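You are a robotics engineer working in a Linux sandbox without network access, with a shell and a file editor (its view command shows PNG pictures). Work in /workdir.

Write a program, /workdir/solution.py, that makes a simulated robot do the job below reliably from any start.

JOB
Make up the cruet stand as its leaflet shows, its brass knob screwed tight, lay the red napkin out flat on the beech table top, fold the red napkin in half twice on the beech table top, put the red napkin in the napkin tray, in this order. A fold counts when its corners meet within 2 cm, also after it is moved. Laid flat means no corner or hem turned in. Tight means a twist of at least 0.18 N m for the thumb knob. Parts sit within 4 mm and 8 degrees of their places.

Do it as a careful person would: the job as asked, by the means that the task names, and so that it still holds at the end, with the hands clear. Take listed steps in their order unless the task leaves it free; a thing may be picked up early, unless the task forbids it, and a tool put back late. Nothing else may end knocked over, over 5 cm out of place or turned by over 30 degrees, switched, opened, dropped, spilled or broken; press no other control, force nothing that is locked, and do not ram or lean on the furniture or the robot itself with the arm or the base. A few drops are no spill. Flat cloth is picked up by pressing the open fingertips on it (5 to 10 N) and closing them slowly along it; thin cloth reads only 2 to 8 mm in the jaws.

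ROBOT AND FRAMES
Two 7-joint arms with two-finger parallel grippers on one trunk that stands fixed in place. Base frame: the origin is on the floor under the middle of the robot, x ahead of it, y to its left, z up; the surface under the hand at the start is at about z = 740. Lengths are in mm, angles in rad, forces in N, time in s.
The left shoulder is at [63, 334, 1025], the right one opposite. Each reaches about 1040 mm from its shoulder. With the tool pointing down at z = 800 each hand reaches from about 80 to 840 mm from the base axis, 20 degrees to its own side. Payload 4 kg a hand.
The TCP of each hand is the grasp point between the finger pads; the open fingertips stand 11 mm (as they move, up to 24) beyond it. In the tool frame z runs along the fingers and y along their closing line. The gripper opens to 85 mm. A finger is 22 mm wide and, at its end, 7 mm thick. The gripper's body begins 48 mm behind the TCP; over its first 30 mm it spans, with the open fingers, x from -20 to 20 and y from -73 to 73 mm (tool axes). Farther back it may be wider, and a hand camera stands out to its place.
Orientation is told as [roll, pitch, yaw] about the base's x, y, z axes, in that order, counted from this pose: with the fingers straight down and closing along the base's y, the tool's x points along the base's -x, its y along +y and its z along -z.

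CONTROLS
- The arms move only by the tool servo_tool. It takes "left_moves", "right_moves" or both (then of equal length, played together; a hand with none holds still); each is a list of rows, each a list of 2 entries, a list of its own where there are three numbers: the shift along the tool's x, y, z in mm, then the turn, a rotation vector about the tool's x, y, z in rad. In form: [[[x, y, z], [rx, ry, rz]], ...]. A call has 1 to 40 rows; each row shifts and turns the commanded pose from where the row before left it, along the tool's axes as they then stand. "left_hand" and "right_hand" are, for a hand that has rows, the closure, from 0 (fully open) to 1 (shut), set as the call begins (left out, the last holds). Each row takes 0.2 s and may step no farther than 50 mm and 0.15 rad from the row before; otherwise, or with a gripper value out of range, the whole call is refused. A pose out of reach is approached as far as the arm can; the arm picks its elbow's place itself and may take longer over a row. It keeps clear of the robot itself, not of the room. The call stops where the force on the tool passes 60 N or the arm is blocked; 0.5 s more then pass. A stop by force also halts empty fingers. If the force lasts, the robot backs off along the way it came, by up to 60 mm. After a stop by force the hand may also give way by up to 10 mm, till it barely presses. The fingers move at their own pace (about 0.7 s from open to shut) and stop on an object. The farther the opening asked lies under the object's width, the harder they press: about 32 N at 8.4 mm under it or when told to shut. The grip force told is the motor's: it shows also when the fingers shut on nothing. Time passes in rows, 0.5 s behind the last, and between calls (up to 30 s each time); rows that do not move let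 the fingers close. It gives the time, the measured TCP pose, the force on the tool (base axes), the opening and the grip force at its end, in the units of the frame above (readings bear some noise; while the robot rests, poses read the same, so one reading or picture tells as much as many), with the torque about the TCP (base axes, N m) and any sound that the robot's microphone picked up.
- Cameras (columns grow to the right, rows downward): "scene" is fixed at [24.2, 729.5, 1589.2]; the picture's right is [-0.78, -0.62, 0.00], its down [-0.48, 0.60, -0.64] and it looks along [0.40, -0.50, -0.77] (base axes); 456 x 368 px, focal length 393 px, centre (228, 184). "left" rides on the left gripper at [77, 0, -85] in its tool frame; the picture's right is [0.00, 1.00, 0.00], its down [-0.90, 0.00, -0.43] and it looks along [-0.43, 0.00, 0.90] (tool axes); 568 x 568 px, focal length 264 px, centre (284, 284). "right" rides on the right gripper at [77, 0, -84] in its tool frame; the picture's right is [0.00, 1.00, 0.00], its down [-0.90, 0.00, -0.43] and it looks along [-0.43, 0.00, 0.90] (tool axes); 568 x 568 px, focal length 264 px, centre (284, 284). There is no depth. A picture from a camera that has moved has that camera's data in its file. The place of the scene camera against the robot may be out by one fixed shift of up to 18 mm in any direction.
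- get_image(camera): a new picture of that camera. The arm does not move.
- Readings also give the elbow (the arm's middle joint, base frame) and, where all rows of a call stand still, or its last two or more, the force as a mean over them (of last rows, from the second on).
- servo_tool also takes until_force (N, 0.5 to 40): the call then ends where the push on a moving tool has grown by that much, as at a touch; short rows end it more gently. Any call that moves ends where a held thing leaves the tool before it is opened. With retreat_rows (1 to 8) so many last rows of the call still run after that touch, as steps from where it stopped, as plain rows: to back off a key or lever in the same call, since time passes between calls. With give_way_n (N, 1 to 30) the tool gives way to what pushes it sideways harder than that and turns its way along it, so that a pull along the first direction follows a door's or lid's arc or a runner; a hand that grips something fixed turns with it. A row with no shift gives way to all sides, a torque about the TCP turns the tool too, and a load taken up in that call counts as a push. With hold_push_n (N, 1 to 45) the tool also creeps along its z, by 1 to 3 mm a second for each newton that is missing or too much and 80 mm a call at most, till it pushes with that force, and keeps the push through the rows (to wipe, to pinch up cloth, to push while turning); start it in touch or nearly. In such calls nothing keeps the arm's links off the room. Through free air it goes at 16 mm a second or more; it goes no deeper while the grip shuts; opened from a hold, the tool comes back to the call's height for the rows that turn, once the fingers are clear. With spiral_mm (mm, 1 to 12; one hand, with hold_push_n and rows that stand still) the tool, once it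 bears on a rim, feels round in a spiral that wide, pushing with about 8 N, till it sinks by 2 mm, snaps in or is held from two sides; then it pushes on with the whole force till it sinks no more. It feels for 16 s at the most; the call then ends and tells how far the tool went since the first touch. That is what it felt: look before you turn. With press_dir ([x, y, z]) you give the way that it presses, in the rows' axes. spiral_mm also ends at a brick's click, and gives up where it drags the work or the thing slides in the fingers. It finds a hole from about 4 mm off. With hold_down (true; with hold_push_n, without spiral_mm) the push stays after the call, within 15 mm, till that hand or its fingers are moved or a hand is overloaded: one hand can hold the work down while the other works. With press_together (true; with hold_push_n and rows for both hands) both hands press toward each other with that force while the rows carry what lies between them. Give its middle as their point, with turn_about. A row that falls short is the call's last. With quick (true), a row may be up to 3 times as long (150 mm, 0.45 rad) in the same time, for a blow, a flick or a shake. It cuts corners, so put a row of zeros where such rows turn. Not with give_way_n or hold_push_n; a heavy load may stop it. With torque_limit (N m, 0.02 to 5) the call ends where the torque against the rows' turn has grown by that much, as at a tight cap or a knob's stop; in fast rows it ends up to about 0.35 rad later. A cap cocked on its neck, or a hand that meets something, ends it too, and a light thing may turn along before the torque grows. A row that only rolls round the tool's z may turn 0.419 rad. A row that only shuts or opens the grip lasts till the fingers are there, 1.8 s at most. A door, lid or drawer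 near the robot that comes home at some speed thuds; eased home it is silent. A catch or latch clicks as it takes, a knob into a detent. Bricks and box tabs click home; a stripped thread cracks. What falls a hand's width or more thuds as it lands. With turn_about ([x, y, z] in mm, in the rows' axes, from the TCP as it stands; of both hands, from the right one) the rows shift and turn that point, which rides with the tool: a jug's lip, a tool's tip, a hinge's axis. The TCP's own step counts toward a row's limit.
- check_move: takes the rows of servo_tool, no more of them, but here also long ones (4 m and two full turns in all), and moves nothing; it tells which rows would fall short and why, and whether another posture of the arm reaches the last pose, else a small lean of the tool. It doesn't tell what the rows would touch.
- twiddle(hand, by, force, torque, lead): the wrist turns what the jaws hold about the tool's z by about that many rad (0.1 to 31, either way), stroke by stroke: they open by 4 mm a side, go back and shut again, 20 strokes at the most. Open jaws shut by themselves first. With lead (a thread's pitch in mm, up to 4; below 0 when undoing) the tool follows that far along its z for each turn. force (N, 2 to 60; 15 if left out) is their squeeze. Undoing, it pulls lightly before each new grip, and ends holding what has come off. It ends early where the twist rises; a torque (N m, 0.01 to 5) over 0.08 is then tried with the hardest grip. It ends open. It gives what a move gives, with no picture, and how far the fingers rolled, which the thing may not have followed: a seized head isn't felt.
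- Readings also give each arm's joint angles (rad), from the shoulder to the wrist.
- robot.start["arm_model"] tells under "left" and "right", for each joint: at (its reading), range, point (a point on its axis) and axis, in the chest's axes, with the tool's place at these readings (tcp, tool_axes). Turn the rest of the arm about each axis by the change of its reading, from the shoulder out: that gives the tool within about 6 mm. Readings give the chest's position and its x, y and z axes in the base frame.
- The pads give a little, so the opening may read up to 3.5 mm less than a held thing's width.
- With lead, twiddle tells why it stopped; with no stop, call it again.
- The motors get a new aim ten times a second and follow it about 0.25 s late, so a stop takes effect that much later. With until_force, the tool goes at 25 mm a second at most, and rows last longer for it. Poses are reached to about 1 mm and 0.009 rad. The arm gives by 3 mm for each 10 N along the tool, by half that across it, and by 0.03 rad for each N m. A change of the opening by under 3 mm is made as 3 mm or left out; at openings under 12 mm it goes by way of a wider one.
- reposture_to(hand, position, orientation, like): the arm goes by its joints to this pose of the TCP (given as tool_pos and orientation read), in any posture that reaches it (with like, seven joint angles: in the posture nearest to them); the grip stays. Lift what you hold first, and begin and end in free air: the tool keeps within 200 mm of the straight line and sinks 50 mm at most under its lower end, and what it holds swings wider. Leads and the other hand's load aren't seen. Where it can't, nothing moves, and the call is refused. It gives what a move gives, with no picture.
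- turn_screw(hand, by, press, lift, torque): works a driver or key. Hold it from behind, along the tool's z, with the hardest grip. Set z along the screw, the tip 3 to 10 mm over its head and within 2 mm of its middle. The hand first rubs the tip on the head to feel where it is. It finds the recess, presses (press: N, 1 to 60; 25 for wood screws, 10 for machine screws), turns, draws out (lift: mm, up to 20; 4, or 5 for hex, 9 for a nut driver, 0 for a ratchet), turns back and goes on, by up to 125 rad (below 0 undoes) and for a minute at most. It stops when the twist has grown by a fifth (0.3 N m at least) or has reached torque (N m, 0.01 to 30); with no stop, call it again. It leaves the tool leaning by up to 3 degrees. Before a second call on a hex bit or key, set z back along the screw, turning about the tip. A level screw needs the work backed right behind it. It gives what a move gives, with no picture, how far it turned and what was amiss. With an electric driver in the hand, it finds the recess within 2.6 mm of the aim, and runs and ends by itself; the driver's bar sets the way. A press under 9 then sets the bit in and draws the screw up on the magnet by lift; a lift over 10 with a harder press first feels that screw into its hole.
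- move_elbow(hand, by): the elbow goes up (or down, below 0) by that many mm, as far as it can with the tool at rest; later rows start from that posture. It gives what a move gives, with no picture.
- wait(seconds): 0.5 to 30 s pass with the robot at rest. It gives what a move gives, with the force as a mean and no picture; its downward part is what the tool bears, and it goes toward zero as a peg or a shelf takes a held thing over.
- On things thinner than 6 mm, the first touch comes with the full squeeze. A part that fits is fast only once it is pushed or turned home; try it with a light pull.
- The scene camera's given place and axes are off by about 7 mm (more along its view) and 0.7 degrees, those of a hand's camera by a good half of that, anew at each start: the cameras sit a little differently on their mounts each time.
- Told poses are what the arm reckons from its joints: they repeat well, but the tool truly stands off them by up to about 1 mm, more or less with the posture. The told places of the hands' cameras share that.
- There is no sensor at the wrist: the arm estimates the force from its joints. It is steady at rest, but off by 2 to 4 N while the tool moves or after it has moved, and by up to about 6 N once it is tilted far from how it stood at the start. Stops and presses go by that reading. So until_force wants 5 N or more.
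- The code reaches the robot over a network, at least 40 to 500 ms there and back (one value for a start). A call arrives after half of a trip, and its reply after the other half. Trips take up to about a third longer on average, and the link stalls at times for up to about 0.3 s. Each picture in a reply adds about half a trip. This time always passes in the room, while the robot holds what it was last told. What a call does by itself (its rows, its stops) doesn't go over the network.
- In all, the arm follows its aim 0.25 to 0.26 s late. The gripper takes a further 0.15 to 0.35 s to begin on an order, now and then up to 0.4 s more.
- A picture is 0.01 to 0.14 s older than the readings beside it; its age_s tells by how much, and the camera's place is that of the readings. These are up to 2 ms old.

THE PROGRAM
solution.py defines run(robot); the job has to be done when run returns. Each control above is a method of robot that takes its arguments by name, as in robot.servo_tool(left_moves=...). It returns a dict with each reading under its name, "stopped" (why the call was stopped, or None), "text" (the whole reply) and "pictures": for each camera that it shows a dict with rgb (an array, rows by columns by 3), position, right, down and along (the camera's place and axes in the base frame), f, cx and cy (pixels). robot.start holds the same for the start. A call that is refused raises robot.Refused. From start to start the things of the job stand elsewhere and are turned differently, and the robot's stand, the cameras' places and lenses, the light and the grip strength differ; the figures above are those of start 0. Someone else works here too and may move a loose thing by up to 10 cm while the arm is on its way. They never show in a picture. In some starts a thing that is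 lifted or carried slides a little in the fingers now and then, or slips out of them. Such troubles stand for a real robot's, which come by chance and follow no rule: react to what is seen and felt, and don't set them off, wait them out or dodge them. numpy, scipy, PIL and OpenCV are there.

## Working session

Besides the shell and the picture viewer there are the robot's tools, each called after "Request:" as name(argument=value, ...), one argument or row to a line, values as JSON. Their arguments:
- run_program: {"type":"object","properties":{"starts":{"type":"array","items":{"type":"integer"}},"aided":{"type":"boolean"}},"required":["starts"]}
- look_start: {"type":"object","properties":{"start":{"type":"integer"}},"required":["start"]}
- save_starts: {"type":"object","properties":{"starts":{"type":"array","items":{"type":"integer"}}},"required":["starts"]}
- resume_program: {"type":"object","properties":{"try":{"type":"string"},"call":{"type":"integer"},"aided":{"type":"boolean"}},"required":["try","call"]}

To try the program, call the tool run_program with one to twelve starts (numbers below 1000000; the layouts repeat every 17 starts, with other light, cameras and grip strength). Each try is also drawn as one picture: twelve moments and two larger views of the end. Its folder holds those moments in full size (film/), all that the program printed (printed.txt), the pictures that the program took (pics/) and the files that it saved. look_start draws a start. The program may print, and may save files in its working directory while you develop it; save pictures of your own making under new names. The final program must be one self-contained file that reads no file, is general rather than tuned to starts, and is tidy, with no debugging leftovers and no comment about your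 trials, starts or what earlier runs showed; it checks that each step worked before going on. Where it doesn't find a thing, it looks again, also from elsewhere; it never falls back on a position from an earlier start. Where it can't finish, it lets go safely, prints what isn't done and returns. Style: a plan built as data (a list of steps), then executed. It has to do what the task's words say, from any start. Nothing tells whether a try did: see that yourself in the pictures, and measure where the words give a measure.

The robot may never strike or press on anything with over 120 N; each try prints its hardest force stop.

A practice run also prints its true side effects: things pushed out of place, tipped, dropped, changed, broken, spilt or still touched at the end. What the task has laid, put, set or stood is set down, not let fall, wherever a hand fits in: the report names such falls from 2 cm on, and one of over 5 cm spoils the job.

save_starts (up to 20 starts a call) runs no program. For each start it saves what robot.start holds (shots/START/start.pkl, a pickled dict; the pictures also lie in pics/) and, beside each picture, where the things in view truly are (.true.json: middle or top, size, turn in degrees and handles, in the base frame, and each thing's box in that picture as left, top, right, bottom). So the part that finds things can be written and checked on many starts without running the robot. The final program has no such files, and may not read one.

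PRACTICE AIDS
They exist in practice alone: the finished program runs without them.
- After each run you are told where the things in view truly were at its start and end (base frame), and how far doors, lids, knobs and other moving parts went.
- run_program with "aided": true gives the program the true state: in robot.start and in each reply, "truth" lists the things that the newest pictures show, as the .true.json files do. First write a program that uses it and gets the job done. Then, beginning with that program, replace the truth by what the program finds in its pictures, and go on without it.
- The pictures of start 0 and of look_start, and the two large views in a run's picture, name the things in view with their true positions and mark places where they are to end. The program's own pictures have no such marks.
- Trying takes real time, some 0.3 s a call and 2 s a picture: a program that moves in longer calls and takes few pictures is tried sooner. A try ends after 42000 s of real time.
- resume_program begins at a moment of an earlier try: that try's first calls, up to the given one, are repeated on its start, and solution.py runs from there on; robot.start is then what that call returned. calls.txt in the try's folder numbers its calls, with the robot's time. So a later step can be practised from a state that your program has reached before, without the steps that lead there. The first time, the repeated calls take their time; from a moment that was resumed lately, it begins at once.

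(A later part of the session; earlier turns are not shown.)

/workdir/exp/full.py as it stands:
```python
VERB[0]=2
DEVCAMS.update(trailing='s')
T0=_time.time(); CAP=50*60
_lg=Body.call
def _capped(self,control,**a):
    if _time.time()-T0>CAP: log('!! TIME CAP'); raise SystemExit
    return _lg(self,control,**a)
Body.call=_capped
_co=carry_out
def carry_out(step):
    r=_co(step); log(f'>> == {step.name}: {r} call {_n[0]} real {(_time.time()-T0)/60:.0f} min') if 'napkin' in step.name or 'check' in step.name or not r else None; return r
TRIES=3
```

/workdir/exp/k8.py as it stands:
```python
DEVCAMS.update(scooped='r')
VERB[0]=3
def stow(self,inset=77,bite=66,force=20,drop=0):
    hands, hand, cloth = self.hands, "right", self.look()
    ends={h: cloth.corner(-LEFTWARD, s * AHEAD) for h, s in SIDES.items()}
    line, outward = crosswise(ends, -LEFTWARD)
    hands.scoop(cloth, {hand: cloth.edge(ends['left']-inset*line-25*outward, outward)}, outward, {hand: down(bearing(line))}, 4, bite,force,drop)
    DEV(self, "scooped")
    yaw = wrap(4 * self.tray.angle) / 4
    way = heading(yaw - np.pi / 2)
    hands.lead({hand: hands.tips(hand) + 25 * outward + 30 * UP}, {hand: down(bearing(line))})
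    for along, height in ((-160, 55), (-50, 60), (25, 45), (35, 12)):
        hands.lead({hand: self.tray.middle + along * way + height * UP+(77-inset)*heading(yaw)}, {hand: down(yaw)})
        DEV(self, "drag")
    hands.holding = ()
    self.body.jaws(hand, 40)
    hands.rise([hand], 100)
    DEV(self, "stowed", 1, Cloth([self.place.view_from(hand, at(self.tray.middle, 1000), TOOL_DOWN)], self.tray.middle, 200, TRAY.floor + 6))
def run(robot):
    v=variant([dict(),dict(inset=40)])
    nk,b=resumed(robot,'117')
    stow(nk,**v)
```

```bash
cd /workdir; wc -l src/*.py exp/k5.py exp/k7.py exp/k8.py exp/dv2.py exp/full.py; cat src/h_napkin.py
```

```text
   261 src/a_core.py
   220 src/b_vision.py
   378 src/c_things.py
    70 src/d_place.py
   497 src/e_cruet.py
    65 src/f_boxes.py
   116 src/f_cloth.py
   173 src/g_hands.py
   258 src/h_napkin.py
    55 src/y_plan.py
    38 src/z_dev.py
    39 exp/k5.py
    47 exp/k7.py
    22 exp/k8.py
    77 exp/dv2.py
    12 exp/full.py
  2328 total


# ---------------------------------------------------------------- the napkin's steps

class Napkin:
    """Spreading, folding and stowing the napkin."""

    def __init__(self, place, cruet):
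        self.place, self.body, self.cruet = place, place.body, cruet
        self.hands = ClothHands(place)
        self.tray = self.basket = self.spot = None
        self.surveys = 0

    # ---- looking

    def survey(self):
        """Find the tray and the basket, and choose the spot on the beech top with the most room."""
        place = self.place
        aside = 45 * heading(2.4 * self.surveys) * min(self.surveys, 1)
        self.surveys += 1
        self.body.heeds_losses = False
        place.park("left")
        views = [place.view_from("right", aside + [x, y, 1060], down(0, lean))
                 for x, y, lean in ((420, -350, 0), (420, -50, 0), (600, -50, 0.2), (600, -350, 0.2))]
        if self.spot is None:
            calibrate(place.eyes["right"], views)
        self.tray, self.basket = (find_box(views, kind, place.table) for kind in (TRAY, BASKET))
        spots = mesh(max(place.table.front + 180, 480) + np.arange(0, 30, 10),
                     place.table.left - np.arange(340, 560, 5), LYING).reshape(-1, 3)
        cloud = self.obstacles()
        room = (np.abs(spots[:, None, :2] - cloud[None, cloud[:, 2] < 790, :2]) - [30, 0]).max(2).min(1)
        self.spot = spots[np.argmax(np.minimum(room, 225) - 0.15 * np.abs(spots[:, 1]))]

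    def obstacles(self):
        return np.vstack([self.tray.cloud(), self.basket.cloud(), self.cruet.obstacles(None)[::3]])

    def look(self):
        """The napkin as it shows from over the work spot, else from other sides."""
        self.hands.part()
        self.place.park("left")
        views = [self.place.view_from("right", at(self.spot, 1040), TOOL_DOWN)]
        for aside in ([120, -220, 0], [-60, -220, 0], [0, 120, 0], None):
            try:
                cloth = Cloth(views, self.spot, 480)
                if cloth.is_whole() or aside is None:
                    return cloth
            except Failed:
                if aside is None:
                    raise
            views.append(self.place.view_from("right", at(self.spot + aside, 1060), down(0, 0.2 * (aside[0] > 0))))

    # ---- spreading

    def draw_out(self):
        """Drag the napkin from the basket onto the work spot by a bit of it that lies in a corner."""
        place, hands, hand = self.place, self.hands, "right"
        yaw = bearing(self.basket.middle - self.body.arms[hand].shoulder)
        views = [place.view_from(hand, at(self.basket.middle - 110 * heading(yaw), 930), down(yaw, 0.25))]
        basket = self.basket = find_box(views, BASKET, place.table)
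        heap, goal = Cloth(views, basket.middle, 170, BASKET.floor + 8), self.spot + [-135, 165, 0]
        corner = min((basket.point(BASKET.half * signs, BASKET.floor) for signs in itertools.product((1, -1), repeat=2)),
                     key=lambda point: apart(point, goal - 65 * LEFTWARD))
        closing = basket.axes[:, 1]
        axes, rim = hands.level_axes(hand, corner, closing), basket.cloud()
        spots = heap.plane[::3, ::3].reshape(-1, 3) + UP * (11 * abs(axes[2, 0]) - 8)
        spots = spots[np.all([heap.covers(spots + by * closing) for by in (-20, 0, 20)], 0) & (basket.outside_by(spots) < -12)]
        point = next((spot for spot in spots[np.argsort(np.linalg.norm(spots - corner, axis=1))]
                      if clearance(*tips_at(spot, axes, 36), 36, rim) > 7), None)
        if point is None:
            raise Failed("the fingers find no place to take the napkin in the basket")
        hands.pinch(heap, {hand: point}, closing, {hand: axes}, 36)
        self.drag(hand, point, closing, goal)

    def drag(self, hand, point, closing, goal):
        """Draw the pinched napkin over any rim in its way to a point of the table, and let go."""
        hands, way, axes = self.hands, unit(at(goal - point, 0)), self.body.aim[hand][1]
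        turned = turn(UP * wrap(2 * (bearing(way) - bearing(closing))) / 2) @ down(bearing(axes[:, 1]) - np.pi / 2)
        hands.lead({hand: at(point, 815)}, {hand: axes})
        for stop in (at(point + min(120, apart(point, goal) / 2) * way, 815),
                     at(goal - min(100, apart(point, goal) / 3) * way, 775), at(goal, TABLE + 10)):
            hands.lead({hand: stop}, {hand: turned})
        hands.holding = ()
        self.body.jaws(hand, 40)
        hands.rise([hand], 80)

    def has_room(self, points):
        """Whether both hands can pinch at {hand: point}."""
        line, cloud = unit(points["left"] - points["right"]), self.obstacles()
        poses = {h: self.hands.reaching(h, points[h], axes, 48) for h, axes in self.hands.facing(line).items()}
        return apart(*points.values()) > 170 and all(
            points[h][0] > self.place.table.front + 12 and abs(pose[1][2, 1]) < 0.05 and pose[1][2, 2] < -0.93
            and clearance(*pose, 48, cloud) > 6 for h, pose in poses.items())

    def holds(self, cloth):
        """Two points to lift the napkin by: neighbouring corners if any show, else tips far apart.

        Hung from opposite corners it would fold onto itself, so a lone corner is taken some way along its edge."""
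        options = []
        for first, second in itertools.permutations(cloth.peaks(), 2):
            gap, points = apart(first.point, second.point), [p.point + 36 * p.inward for p in (first, second)]
            line = unit(second.point - first.point)
            if (first.likeness > 0.45 or cloth.area > 0.65 * SIDE ** 2) and 0.45 < first.inward @ line < 0.9 and 250 < gap < 345:
                inward = 10 * across(line) * np.sign(across(line) @ first.inward)
                options.append((1000 + 200 * (first.likeness + second.likeness) - abs(gap - SIDE) / 2,
                                [first.point + inward + 35 * line, second.point + inward - 35 * line]))
            elif first.likeness > 0.65 and gap > 345:
                for sign in (1, -1):
                    edge, inward = (turn(UP * side * np.pi / 4) @ first.inward for side in (sign, -sign))
                    length = apart(first.point, cloth.edge(first.point + 12 * first.inward, edge))
                    options.append((gap + length, [first.point + np.clip(length - 22, 21, 105) * edge + 26 * inward, points[1]]))
            options.append((gap, points))
        self.hands.yaw = np.pi / 2
        for _, points in sorted(options, key=lambda option: -option[0]):
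            points = dict(zip(HANDS, sorted(points, key=lambda point: -point[1])))
            if apart(*points.values()) > 0.6 * max(apart(*p) for _, p in options) and self.has_room(points):
                return points
        return None

    def gather(self, cloth):
        """Drag the napkin onto the work spot with one hand, by the bit nearest to where that is to end."""
        goal, cloud = self.spot + [-135, 165, 0], self.obstacles()
        for peak in sorted(cloth.peaks(), key=lambda peak: apart(peak.point, goal) - 1000 * (apart(peak.point, goal) > 150)):
            point, hand = peak.point + 30 * peak.inward, "left" if peak.point[1] > self.spot[1] + 80 else "right"
            axes = self.hands.level_axes(hand, point, peak.inward)
            if point[0] > self.place.table.front + 12 and min(box.outside_by(point) for box in (self.tray, self.basket)) > 0 \
                    and clearance(*tips_at(point, axes, 48), 48, cloud) > 6:
                self.place.park("right" if hand == "left" else "left")
                self.hands.pinch(cloth, {hand: point}, peak.inward, {hand: axes})
                return self.drag(hand, point, peak.inward, goal if apart(point, goal) > 150 else self.spot + [100, -100, 0])
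        raise Failed("the fingers find no place to take the napkin")

    def shake_out(self, cloth, points):
        """Lift the napkin by two points, pull it taut between them and draw it down onto the work spot."""
        hands, line = self.hands, unit(points["left"] - points["right"])
        middle, span = np.mean(list(points.values()), 0), apart(*points.values())
        way = AHEAD * np.sign(across(line) @ (cloth.middle - middle))
        hands.pinch(cloth, points, line, hands.facing(line))
        hands.carry(middle, line, span, TABLE + 110)
        hands.carry(self.spot, LEFTWARD, span, TABLE + 335, 30)
        span = hands.tauten(self.spot, TABLE + 335)
        hang = np.interp(span, [240, 340], [SIDE - 25, 235])
        start = self.spot - way * (hang - 90) + LEFTWARD * max(span / 2 - 130, 0)
        start[0] = max(start[0], 305)
        for along, height in ((0, hang + 30), (25, hang - 25), (0.46 * hang, 0.58 * hang), (hang - 30, 60),
                              (hang + 20, 26), (hang + 55, 10)):
            hands.carry(start + along * way, LEFTWARD, span, TABLE + height, 20)
        hands.unpinch(LEFTWARD)

    def lay_flat(self):
        for _ in range(9):
            cloth = self.look()
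            points = self.holds(cloth)
            DEV(self, "look", 1, cloth, points)
            if cloth.is_flat():
                return
            if np.mean(self.basket.outside_by(cloth.outline) < 10) > 0.6:
                self.draw_out()
            elif points:
                self.shake_out(cloth, points)
            else:
                self.gather(cloth)
        raise Failed("the napkin would not lie flat")

    # ---- folding

    def fold_once(self):
        """Lift the near hem, lay the other half down with its hem toward the robot, and bring the held one back onto it."""
        hands, cloth = self.hands, self.look()
        ahead, left = cloth.directions()
        corners = {hand: cloth.corner(-ahead, sign * left) for hand, sign in SIDES.items()}
        line, inward = crosswise(corners, ahead)
        points = {hand: corners[hand] - 35 * sign * line + 10 * inward for hand, sign in SIDES.items()}
        hands.yaw = -np.pi / 2
        hands.pinch(cloth, points, line, hands.facing(line))
        span = apart(*points.values()) - 12
        start = at([max(self.place.table.front + 45, 345), min(self.spot[1], self.tray.cloud()[:, 1].max() + 205)], LYING)
        hands.carry(sum(points.values()) / 2 + 40 * inward, line, span, TABLE + 110)
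        hands.carry(start + 40 * AHEAD, LEFTWARD, span, TABLE + 325, 30)
        span = hands.tauten(start, TABLE + 325)
        for along, height in ((0, 305), (25, 255), (135, 180)):
            hands.carry(start + along * AHEAD, LEFTWARD, span, TABLE + height, 20)
        DEV(self, "trailing", 2)
        goals = {hand: start + 60 * AHEAD + sign * SIDE / 2 * LEFTWARD for hand, sign in SIDES.items()}
        for stops in (((165, 140), (120, 115), (70, 72)), ((32, 32), (10, 12))):
            goals = {hand: Cloth([self.place.look(hand)], goals[hand], 140).corner(-AHEAD, sign * LEFTWARD)
                     for hand, sign in SIDES.items()}
            log(">>   goals", *(g.round().astype(int).tolist() for g in goals.values()))
            line, inward = crosswise(goals, AHEAD)
            for along, height in stops:
                hands.carry(sum(goals.values()) / 2 + along * inward + 3 * line, line, span, TABLE + height, min(height, 20))
            DEV(self, "over", 2)
        hands.unpinch(line)
        DEV(self, "strip", 1, self.look())

    def fold_twice(self):
        """Take the right end of the strip near its corners and turn it over onto the left end."""
        hands, hand, cloth, inset = self.hands, "left", self.look(), 42
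        ahead, left = cloth.directions()
        right_end, left_end = ({h: cloth.corner(way, sign * ahead) for h, sign in SIDES.items()} for way in (-left, left))
        (first_line, outward), (line, way) = crosswise(right_end, -left), crosswise(left_end, left)
        edge = cloth.edge(right_end["right"] + inset * first_line - 25 * outward, outward)
        end = at(left_end["right"] + inset * line - TAB * way, TABLE + 18)

        def axes(share, lean):
            return turn(across(way) * lean) @ down(bearing(first_line + share * (line - first_line)) + np.pi)

        cloud = self.cruet.obstacles(None)
        lean = next((lean for lean in (0.7, 0.6, 0.5, 0.4, 0.3)
                     if clearance(*tips_at(end + 15 * way, axes(1, lean)), 30, cloud) > 8), 0.2)
        log(">>   lean", lean)
        self.place.park("right")
        hands.scoop(cloth, {hand: edge}, outward, {hand: axes(0, 0)}, 2)
        DEV(self, "scooped")
        start = hands.tips(hand)
        for share, height, leaned in ((0.08, 30, 0), (0.5, 0.43 * apart(start, end), 0.5), (0.8, 70, 0.9), (0.94, 40, 1), (1, 18, 1)):
            hands.lead({hand: at(start + share * (end - start), TABLE + height)}, {hand: axes(share, leaned * lean)})
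        DEV(self, "down")
        hands.slip_out(hand, way, TABLE + 8)
        DEV(self, "packet", 1, self.look())

    # ---- stowing

    def stow(self):
        """Draw the folded napkin by its spine over the tray's rim, low, so that its layers stay together."""
        hands, hand, cloth = self.hands, "right", self.look()
        self.tray = find_box([self.place.view_from(hand, at(self.tray.middle, 1040), TOOL_DOWN)], TRAY, self.place.table)
        line, outward = crosswise({h: cloth.corner(-LEFTWARD, s * AHEAD) for h, s in SIDES.items()}, -LEFTWARD)
        hands.scoop(cloth, {hand: cloth.edge(cloth.middle, outward)}, outward, {hand: down(bearing(line))}, 4, 66)
        DEV(self, "scooped")
        yaw = wrap(4 * self.tray.angle) / 4
        way = heading(yaw - np.pi / 2)
        hands.lead({hand: hands.tips(hand) + 25 * outward + 30 * UP}, {hand: down(bearing(line))})
        for along, height in ((-160, 55), (-50, 60), (25, 45), (35, 12)):
            hands.lead({hand: self.tray.middle + along * way + height * UP}, {hand: down(yaw)})
            DEV(self, "drag")
        hands.holding = ()
        self.body.jaws(hand, 40)
        hands.rise([hand], 100)
        DEV(self, "stowed", 1, Cloth([self.place.view_from(hand, at(self.tray.middle, 1000), TOOL_DOWN)], self.tray.middle, 200, TRAY.floor + 6))

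    def let_go(self):
        """Lower what the hands still hold onto the table, and draw them clear."""
        body, hands = self.body, self.hands
        body.play({hand: [body.aim[hand]] * 3 for hand in HANDS})
        holding, hands.holding = [hand for hand in hands.holding if 0.8 <= body.width(hand) < 15], ()
        if len(holding) == 1 and apart(*map(hands.tips, HANDS)) < 400:
            hands.part()
            self.place.park("left" if holding == ["right"] else "right")
        if holding:
            here = {hand: hands.tips(hand) for hand in holding}
            middle, axes = np.mean(list(here.values()), 0), {hand: body.aim[hand][1] for hand in holding}
            for goal, height in ((self.spot + 60 * AHEAD, max(middle[2], 820)), (self.spot - 100 * AHEAD, TABLE + 18)):
                hands.lead({h: at(p - middle + goal, height) for h, p in here.items()}, axes)
        hands.assume(dict(body.aim), 50)
        hands.rise(HANDS, 60)
        hands.part()
        for hand in HANDS:
            self.place.withdraw(hand)
```

```bash
cd /workdir; cat src/g_hands.py; cat exp/k5.py; cat exp/k7.py; cat exp/k8.py
```

```text
# ---------------------------------------------------------------- handling cloth

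SIDES = {"left": 1, "right": -1}
AHEAD, LEFTWARD = np.eye(3)[:2]
BITE, TAB, LIFT = 44.0, 29.0, 4.0


def tips_at(point, axes, opening=0.0):
    """The pose that puts the fingertips at a point."""
    return np.asarray(point, float) - axes[:, 2] * tip_reach(opening), axes


def stance(anchors, outward, axes, inner, outer, height=0.0, tilt=0.0):
    """Poses and opening that put the pads so far outward of {hand: anchor}, the outer finger raised by a tilt."""
    opening, lean = outer - inner, turn(across(outward) * -tilt)
    offset = outward * (inner + opening / 2 * np.cos(tilt)) + UP * (height + (opening / 2 + 7) * abs(np.sin(tilt)))
    return {h: tips_at(point + offset, lean @ axes[h], opening) for h, point in anchors.items()}, opening


def crosswise(points, way):
    """The direction from the right hand's point to the left one's, and the one square to it that is nearest to `way`."""
    line = unit(at(points["left"] - points["right"], 0))
    return line, across(line) * np.sign(across(line) @ way)


class ClothHands:
    """The ways in which the fingers take, carry and let go of cloth."""

    def __init__(self, place):
        self.place, self.body = place, place.body
        self.holding, self.yaw = (), np.pi / 2

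    def tips(self, hand):
        position, axes = self.body.pose(hand)
        return position + axes[:, 2] * tip_reach(self.body.width(hand))

    def reaching(self, hand, point, axes, opening=0.0):
        """The pose with the fingertips at a point, leaned as far as it takes to reach there."""
        axes = self.body.leaning(hand, tips_at(point, axes, opening)[0], axes, 0.985)
        return tips_at(point, axes, opening)

    def level_axes(self, hand, point, closing):
        """Tool axes that close along a level direction, leaned about it as far as it takes to reach a point."""
        arm = self.body.arms[hand]
        outward = across(closing) * np.sign(across(closing) @ (point - arm.shoulder))
        leaned = [down(bearing(outward), lean) for lean in np.arange(0, 0.8, 0.04)]
        return next((axes for axes in leaned if arm.stretch(*tips_at(point + 50 * UP, axes)) < 0.98), leaned[-1])

    def facing(self, line):
        """Tool axes for two hands that close along the line from the right one to the left."""
        return dict.fromkeys(HANDS, down(bearing(line) + self.yaw))

    def check_hold(self):
        for hand in self.holding:
            if self.body.width(hand) < 0.8:
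                raise Failed(f"the napkin is not in the {hand} hand")

    def lead(self, points, axes, step=20.0, **options):
        """Move the shut fingertips of one hand or both straight to {hand: point}, keeping hold of the cloth."""
        poses = {h: self.reaching(h, p, axes[h]) for h, p in points.items()}
        for _ in range(2):
            touched = self.body.move(poses, step, **options)
            self.check_hold()
            if touched or not self.body.now["stopped"]:
                break
        return touched

    def carry(self, middle, line, span, height, step=25.0, **options):
        """Bring both hands onto a line."""
        points = {hand: at(middle + sign * span / 2 * line, height) for hand, sign in SIDES.items()}
        return self.lead(points, self.facing(line), step, **options)

    def tauten(self, middle, height):
        """Draw the hands apart till the cloth between them is straight, and tell their distance."""
        span = 0.0
        for _ in range(3):
            self.carry(middle, LEFTWARD, 390, height, 10, until_force=5)
            before, span = span, apart(*map(self.tips, HANDS))
            if span - before < 15:
                break
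        DEV(self, f"taut{span:.0f}", 2)
        return span - 8

    def hover(self, poses, opening, cloth=None):
        """Bring the hands, from their own sides, to poses just above the cloth, if that still lies as it was seen."""
        body, middle = self.body, np.mean([p for p, _ in poses.values()], 0)
        for hand, (position, axes) in sorted(poses.items(), reverse=True):
            self.place.travel(hand, at(position + 50 * unit(position - middle), CLEAR), axes, opening=opening)
        body.move({h: self.reaching(h, at(p, TABLE + 70), r) for h, (p, r) in poses.items()}, opening=dict.fromkeys(poses, opening))
        if cloth and not cloth.shows_in(self.place.look(max(poses)), poses[max(poses)][0]):
            raise Failed("the napkin is no longer where it was")
        body.move(poses, step=30)
        for hand, pose in poses.items():
            body.settle(hand, *pose, 1.0)

    def assume(self, poses, opening, step=45.0):
        self.body.move(poses, step, opening=dict.fromkeys(poses, opening))

    def bear(self, stances, force):
        """Press down on the cloth in the first stance, and keep pressing while the fingers go through the others."""
        body = self.body
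        for (last, _), (poses, opening) in zip([stances[0], *stances], stances):
            rows = 7 if poses is last else 3
            body.play({h: [(at(p, body.aim[h][0][2] + min(p[2] - last[h][0][2], 0)), r)] * rows for h, (p, r) in poses.items()},
                      dict.fromkeys(poses, opening), hold_push_n=force)
            body.aim.update({hand: body.pose(hand) for hand in poses})
            DEV(self, f"w{opening:.0f}", 3)

    def squeeze(self, hands):
        """Fingers that met thin cloth may rest on it lightly: ease them and shut again till they press."""
        body, self.holding = self.body, tuple(hands)
        for _ in range(3):
            light = [hand for hand in hands if body.now[hand + "_grip_force"] < 16]
            for opening in (5, 0) if light else ():
                body.play({hand: [body.aim[hand]] for hand in light}, dict.fromkeys(light, opening))
        self.check_hold()

    def pinch(self, cloth, points, closing, axes, opening=48):
        """Gather the cloth at {hand: point} between the fingertips."""
        poses, _ = stance({h: p + 8 * UP for h, p in points.items()}, closing, axes, -opening / 2, opening / 2)
        self.hover(poses, opening, cloth)
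        self.bear([(poses, opening), (poses, 0)], 6.5)
        self.squeeze(poses)

    def unpinch(self, line):
        """Press the pinched corners on the table and open the fingers outward, which draws their ridges flat."""
        poses, self.holding = dict(self.body.aim), ()
        DEV(self, "laid", 2)
        self.bear([({h: (p + SIDES[h] * opening / 2 * line, r) for h, (p, r) in poses.items()}, opening)
                   for opening in (0, 18, 36, 52)], 6)
        DEV(self, "unpinched", 2)
        self.rise(poses)

    def rise(self, hands, by=70):
        self.body.move({h: self.reaching(h, self.tips(h) + by * UP, self.body.aim[h][1], self.body.width(h)) for h in hands})

    def scoop(self, cloth, edges, outward, axes, layers, bite=BITE, force=7, drop=1.5):
        """Take all layers at {hand: point of an edge}: one finger pins them, the other pushes the edge into a ridge."""
        body, edges = self.body, {h: at(p, TABLE + 7 + 2 * layers) for h, p in edges.items()}
        stances = [stance(edges, outward, axes, -bite, w - bite, tilt=-drop / (w + 7))
                   for w in np.linspace(bite + 5, 22, round((bite - 10) / 8.5))]
        self.hover(*stances[0], cloth)
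        self.bear(stances, force)
        poses, opening = stance({h: at(p, self.tips(h)[2] + LIFT) for h, p in edges.items()}, outward, axes, -bite, 22 - bite)
        for _ in range(2):
            body.move({h: (body.aim[h][0] + p - body.pose(h)[0], r) for h, (p, r) in poses.items()})
        DEV(self, "lifted", 3)
        for opening in (13, 0):
            body.move({h: (body.aim[h][0] - 4.5 * outward, None) for h in poses}, 1.5, opening=dict.fromkeys(poses, opening))
        self.squeeze(poses)

    def slip_out(self, hand, ahead, level):
        """Open the upper finger of a leaning hand, draw the lower one from under the cloth, and brush the edge down."""
        held, axes, self.holding = self.tips(hand), self.body.aim[hand][1], ()
        upper = axes[:, 1] * np.sign(axes[2, 1])
        for opening, by in ((16, 0), (32, 0), (50, 0), (50, 20)):
            self.assume({hand: tips_at(held + upper * opening / 2 + by * ahead, axes, opening)}, opening, 5 if by else 45)
        DEV(self, "opened", 2)
        upright = {hand: down(bearing(axes[:, 1]) - np.pi / 2)}
        for inner, height in ((-16, 10), (0, 7), (20, 5), (40, 4), (46, 70)):
            self.assume(*stance({hand: at(held, level)}, ahead, upright, inner, inner + 50, height), 5 if height < 20 else 20)

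    def part(self):
        """Raise both hands off the cloth and draw each to its own side."""
        body = self.body
        here = {hand: body.aim[hand][0] for hand in HANDS}
        if apart(*here.values()) < 330:
            away = unit(at(here["left"] - here["right"], 0))
            for rise, spread in ((CLEAR + 20, 20 * away), (CLEAR + 60, 40 * away + [0, 110, 0])):
                goals = {h: at(here[h] + s * spread, max(here[h][2], rise)) for h, s in SIDES.items()}
                body.move({h: (p, body.leaning(h, p, body.aim[h][1], 0.985)) for h, p in goals.items()})
DEVCAMS.update(opened='lr',stroked='lr')
VERB[0]=2
def across_axes(line): return {'left':down(bearing(line)),'right':down(bearing(line)+np.pi)}
def unroll(self,ahead,level,push=10,pin=-16,gap=2.5):
    held,axes={h:at(self.tips(h),level) for h in self.holding},{h:self.body.aim[h][1] for h in self.holding}; self.holding=()
    for inner,height,step in ((-6,5,4),(push,5,4),(push,32,10)):
        self.assume(*stance(held,ahead,axes,inner,inner+40,height),step)
    DEV(self,'opened')
    self.assume(*stance(held,ahead,axes,pin,pin+10,30))
    st=[stance(held,ahead,axes,pin,pin+w,2,tilt=gap/(w+7)) for w in (10,24,38,52,66)]
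    self.assume(*st[0],10)
    self.bear(st,6); DEV(self,'stroked')
    self.rise(held,50); DEV(self,'up')
ClothHands.unroll=unroll
def fold1(self,cloth,inset=38,tab=40,shift=4,bite=44,**kw):
    hands,body=self.hands,self.body; ahead,left=cloth.directions()
    corners={k:cloth.corner(-ahead,s*left) for k,s in SIDES.items()}
    line,outward=crosswise(corners,-ahead); hands.facing=across_axes
    edges={h:cloth.edge(corners[h]-s*inset*line-25*outward,outward) for h,s in SIDES.items()}
    hands.scoop(cloth,edges,outward,hands.facing(line),1,bite); DEV(self,'scooped')
    held=[hands.tips(h) for h in HANDS]; start,span=np.mean(held,0),apart(*held)
    spine=at([max(self.place.table.front+30,340),cloth.middle[1]],LYING)
    hands.carry(start,line,span,TABLE+30)
    hands.carry(spine-15*AHEAD,LEFTWARD,span,TABLE+135,15); DEV(self,'pulled')
    goals={h:spine+159*AHEAD+s*159*LEFTWARD for h,s in SIDES.items()}
    for stops in (((110,95),(tab+30,66)),((tab+14,34),(tab,10))):
        seen={h:Cloth([self.place.look(h)],goals[h],140).corner(AHEAD,s*LEFTWARD) for h,s in SIDES.items()}
        log('>> goals',*(g.round().tolist() for g in seen.values()))
        goals={h:seen[h] if apart(seen[h],goals[h])<(70 if stops[0][0]>100 else 20) else goals[h] for h in HANDS}
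        line,ahead=crosswise(goals,AHEAD)
        for back,height in stops:
            hands.carry(sum(goals.values())/2-back*ahead+shift*line,line,span,TABLE+2+height,15)
    DEV(self,'down')
    hands.unroll(ahead,TABLE+4,**kw)
def run(robot):
    v=variant([dict(bite=32,tab=38,inset=24),dict(bite=44,tab=50,inset=24)])
    nk,b=resumed(robot,'094')
    fold1(nk,nk.look(),**v)
    cl=nk.look(); DEV(nk,'strip',1,cl)
DEVCAMS.update(scooped='lr',down='lr',opened='lr')
VERB[0]=2
def unroll(self,ahead,level,push=10,pin=-16,gap=2.5,stroke=True):
    held,axes={h:at(self.tips(h),level) for h in self.holding},{h:self.body.aim[h][1] for h in self.holding}; self.holding=()
    for inner,height,step in ((-6,5,4),(push,5,4),(push,32,10)):
        self.assume(*stance(held,ahead,axes,inner,inner+40,height),step)
    DEV(self,'opened')
    if not stroke: return self.rise(held,30)
    self.assume(*stance(held,ahead,axes,pin,pin+10,30))
    st=[stance(held,ahead,axes,pin,pin+w,2,tilt=gap/(w+7)) for w in (10,24,38,52,66)]
    self.assume(*st[0],10)
    self.bear(st,6); DEV(self,'stroked')
    self.rise(held,50); DEV(self,'up')
ClothHands.unroll=unroll
def slip2(self,ahead,level):
    held,axes={h:self.tips(h) for h in self.holding},{h:self.body.aim[h][1] for h in self.holding}; self.holding=()
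    upper={h:r[:,1]*np.sign(r[2,1]) for h,r in axes.items()}
    for opening,by in ((16,0),(32,0),(50,0),(50,20)):
        self.assume({h:tips_at(held[h]+upper[h]*opening/2+by*ahead,axes[h],opening) for h in held},opening,5 if by else 45)
    DEV(self,'opened')
    upright={h:down(bearing(r[:,1])-np.pi/2) for h,r in axes.items()}
    for inner,height in ((-16,10),(0,7),(20,5),(40,4),(46,70)):
        self.assume(*stance({h:at(p,level) for h,p in held.items()},ahead,upright,inner,inner+50,height),5 if height<20 else 20)
    DEV(self,'up')
ClothHands.slip2=slip2
def fold2(self,insets=(24,20),bite=44,tab=40,lean=0.0,apex=0.43,**kw):
    hands,cloth=self.hands,self.look(); ins=dict(zip(HANDS,insets))
    ahead,left=cloth.directions()
    right_end,left_end=({h:cloth.corner(way,sign*ahead) for h,sign in SIDES.items()} for way in (-left,left))
    log('>> ends',[v.round().tolist() for d in (right_end,left_end) for v in d.values()])
    (first_line,outward),(line,way)=crosswise(right_end,-left),crosswise(left_end,left)
    edges={h:cloth.edge(right_end[h]-s*ins[h]*first_line-25*outward,outward) for h,s in SIDES.items()}
    def axes(share,lean):
        return {h:turn(across(way)*lean)@down(bearing(first_line+share*(line-first_line))+np.pi*(h=='left')) for h in HANDS}
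    hands.scoop(cloth,edges,outward,axes(0,0),2,bite); DEV(self,'scooped')
    start={h:hands.tips(h) for h in HANDS}; span=apart(*start.values())
    far=at(left_end['left']-ins['left']*line-tab*way,TABLE); end={'left':far,'right':far-span*line}
    low=18 if lean else 15
    for share,height,leaned in ((0.08,30,0),(0.5,apex*apart(start['left'],far),0.5),(0.8,70,0.9),(0.94,40,1),(1,low,1)):
        hands.lead({h:at(start[h]+share*(end[h]-start[h]),TABLE+height) for h in HANDS},axes(share,leaned*lean))
    DEV(self,'down')
    hands.slip2(way,TABLE+8) if lean else hands.unroll(way,TABLE+8,**kw)
    DEV(self,'packet',1,self.look())
def run(robot):
    v=variant([dict(bite=34,tab=40),dict(bite=44,tab=34,lean=0.5)])
    nk,b=resumed(robot,'112')
    fold2(nk,**v)
DEVCAMS.update(scooped='r')
VERB[0]=3
def stow(self,inset=77,bite=66,force=20,drop=0):
    hands, hand, cloth = self.hands, "right", self.look()
    ends={h: cloth.corner(-LEFTWARD, s * AHEAD) for h, s in SIDES.items()}
    line, outward = crosswise(ends, -LEFTWARD)
    hands.scoop(cloth, {hand: cloth.edge(ends['left']-inset*line-25*outward, outward)}, outward, {hand: down(bearing(line))}, 4, bite,force,drop)
    DEV(self, "scooped")
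    yaw = wrap(4 * self.tray.angle) / 4
    way = heading(yaw - np.pi / 2)
    hands.lead({hand: hands.tips(hand) + 25 * outward + 30 * UP}, {hand: down(bearing(line))})
    for along, height in ((-160, 55), (-50, 60), (25, 45), (35, 12)):
        hands.lead({hand: self.tray.middle + along * way + height * UP+(77-inset)*heading(yaw)}, {hand: down(yaw)})
        DEV(self, "drag")
    hands.holding = ()
    self.body.jaws(hand, 40)
    hands.rise([hand], 100)
    DEV(self, "stowed", 1, Cloth([self.place.view_from(hand, at(self.tray.middle, 1000), TOOL_DOWN)], self.tray.middle, 200, TRAY.floor + 6))
def run(robot):
    v=variant([dict(),dict(inset=40)])
    nk,b=resumed(robot,'117')
    stow(nk,**v)
```

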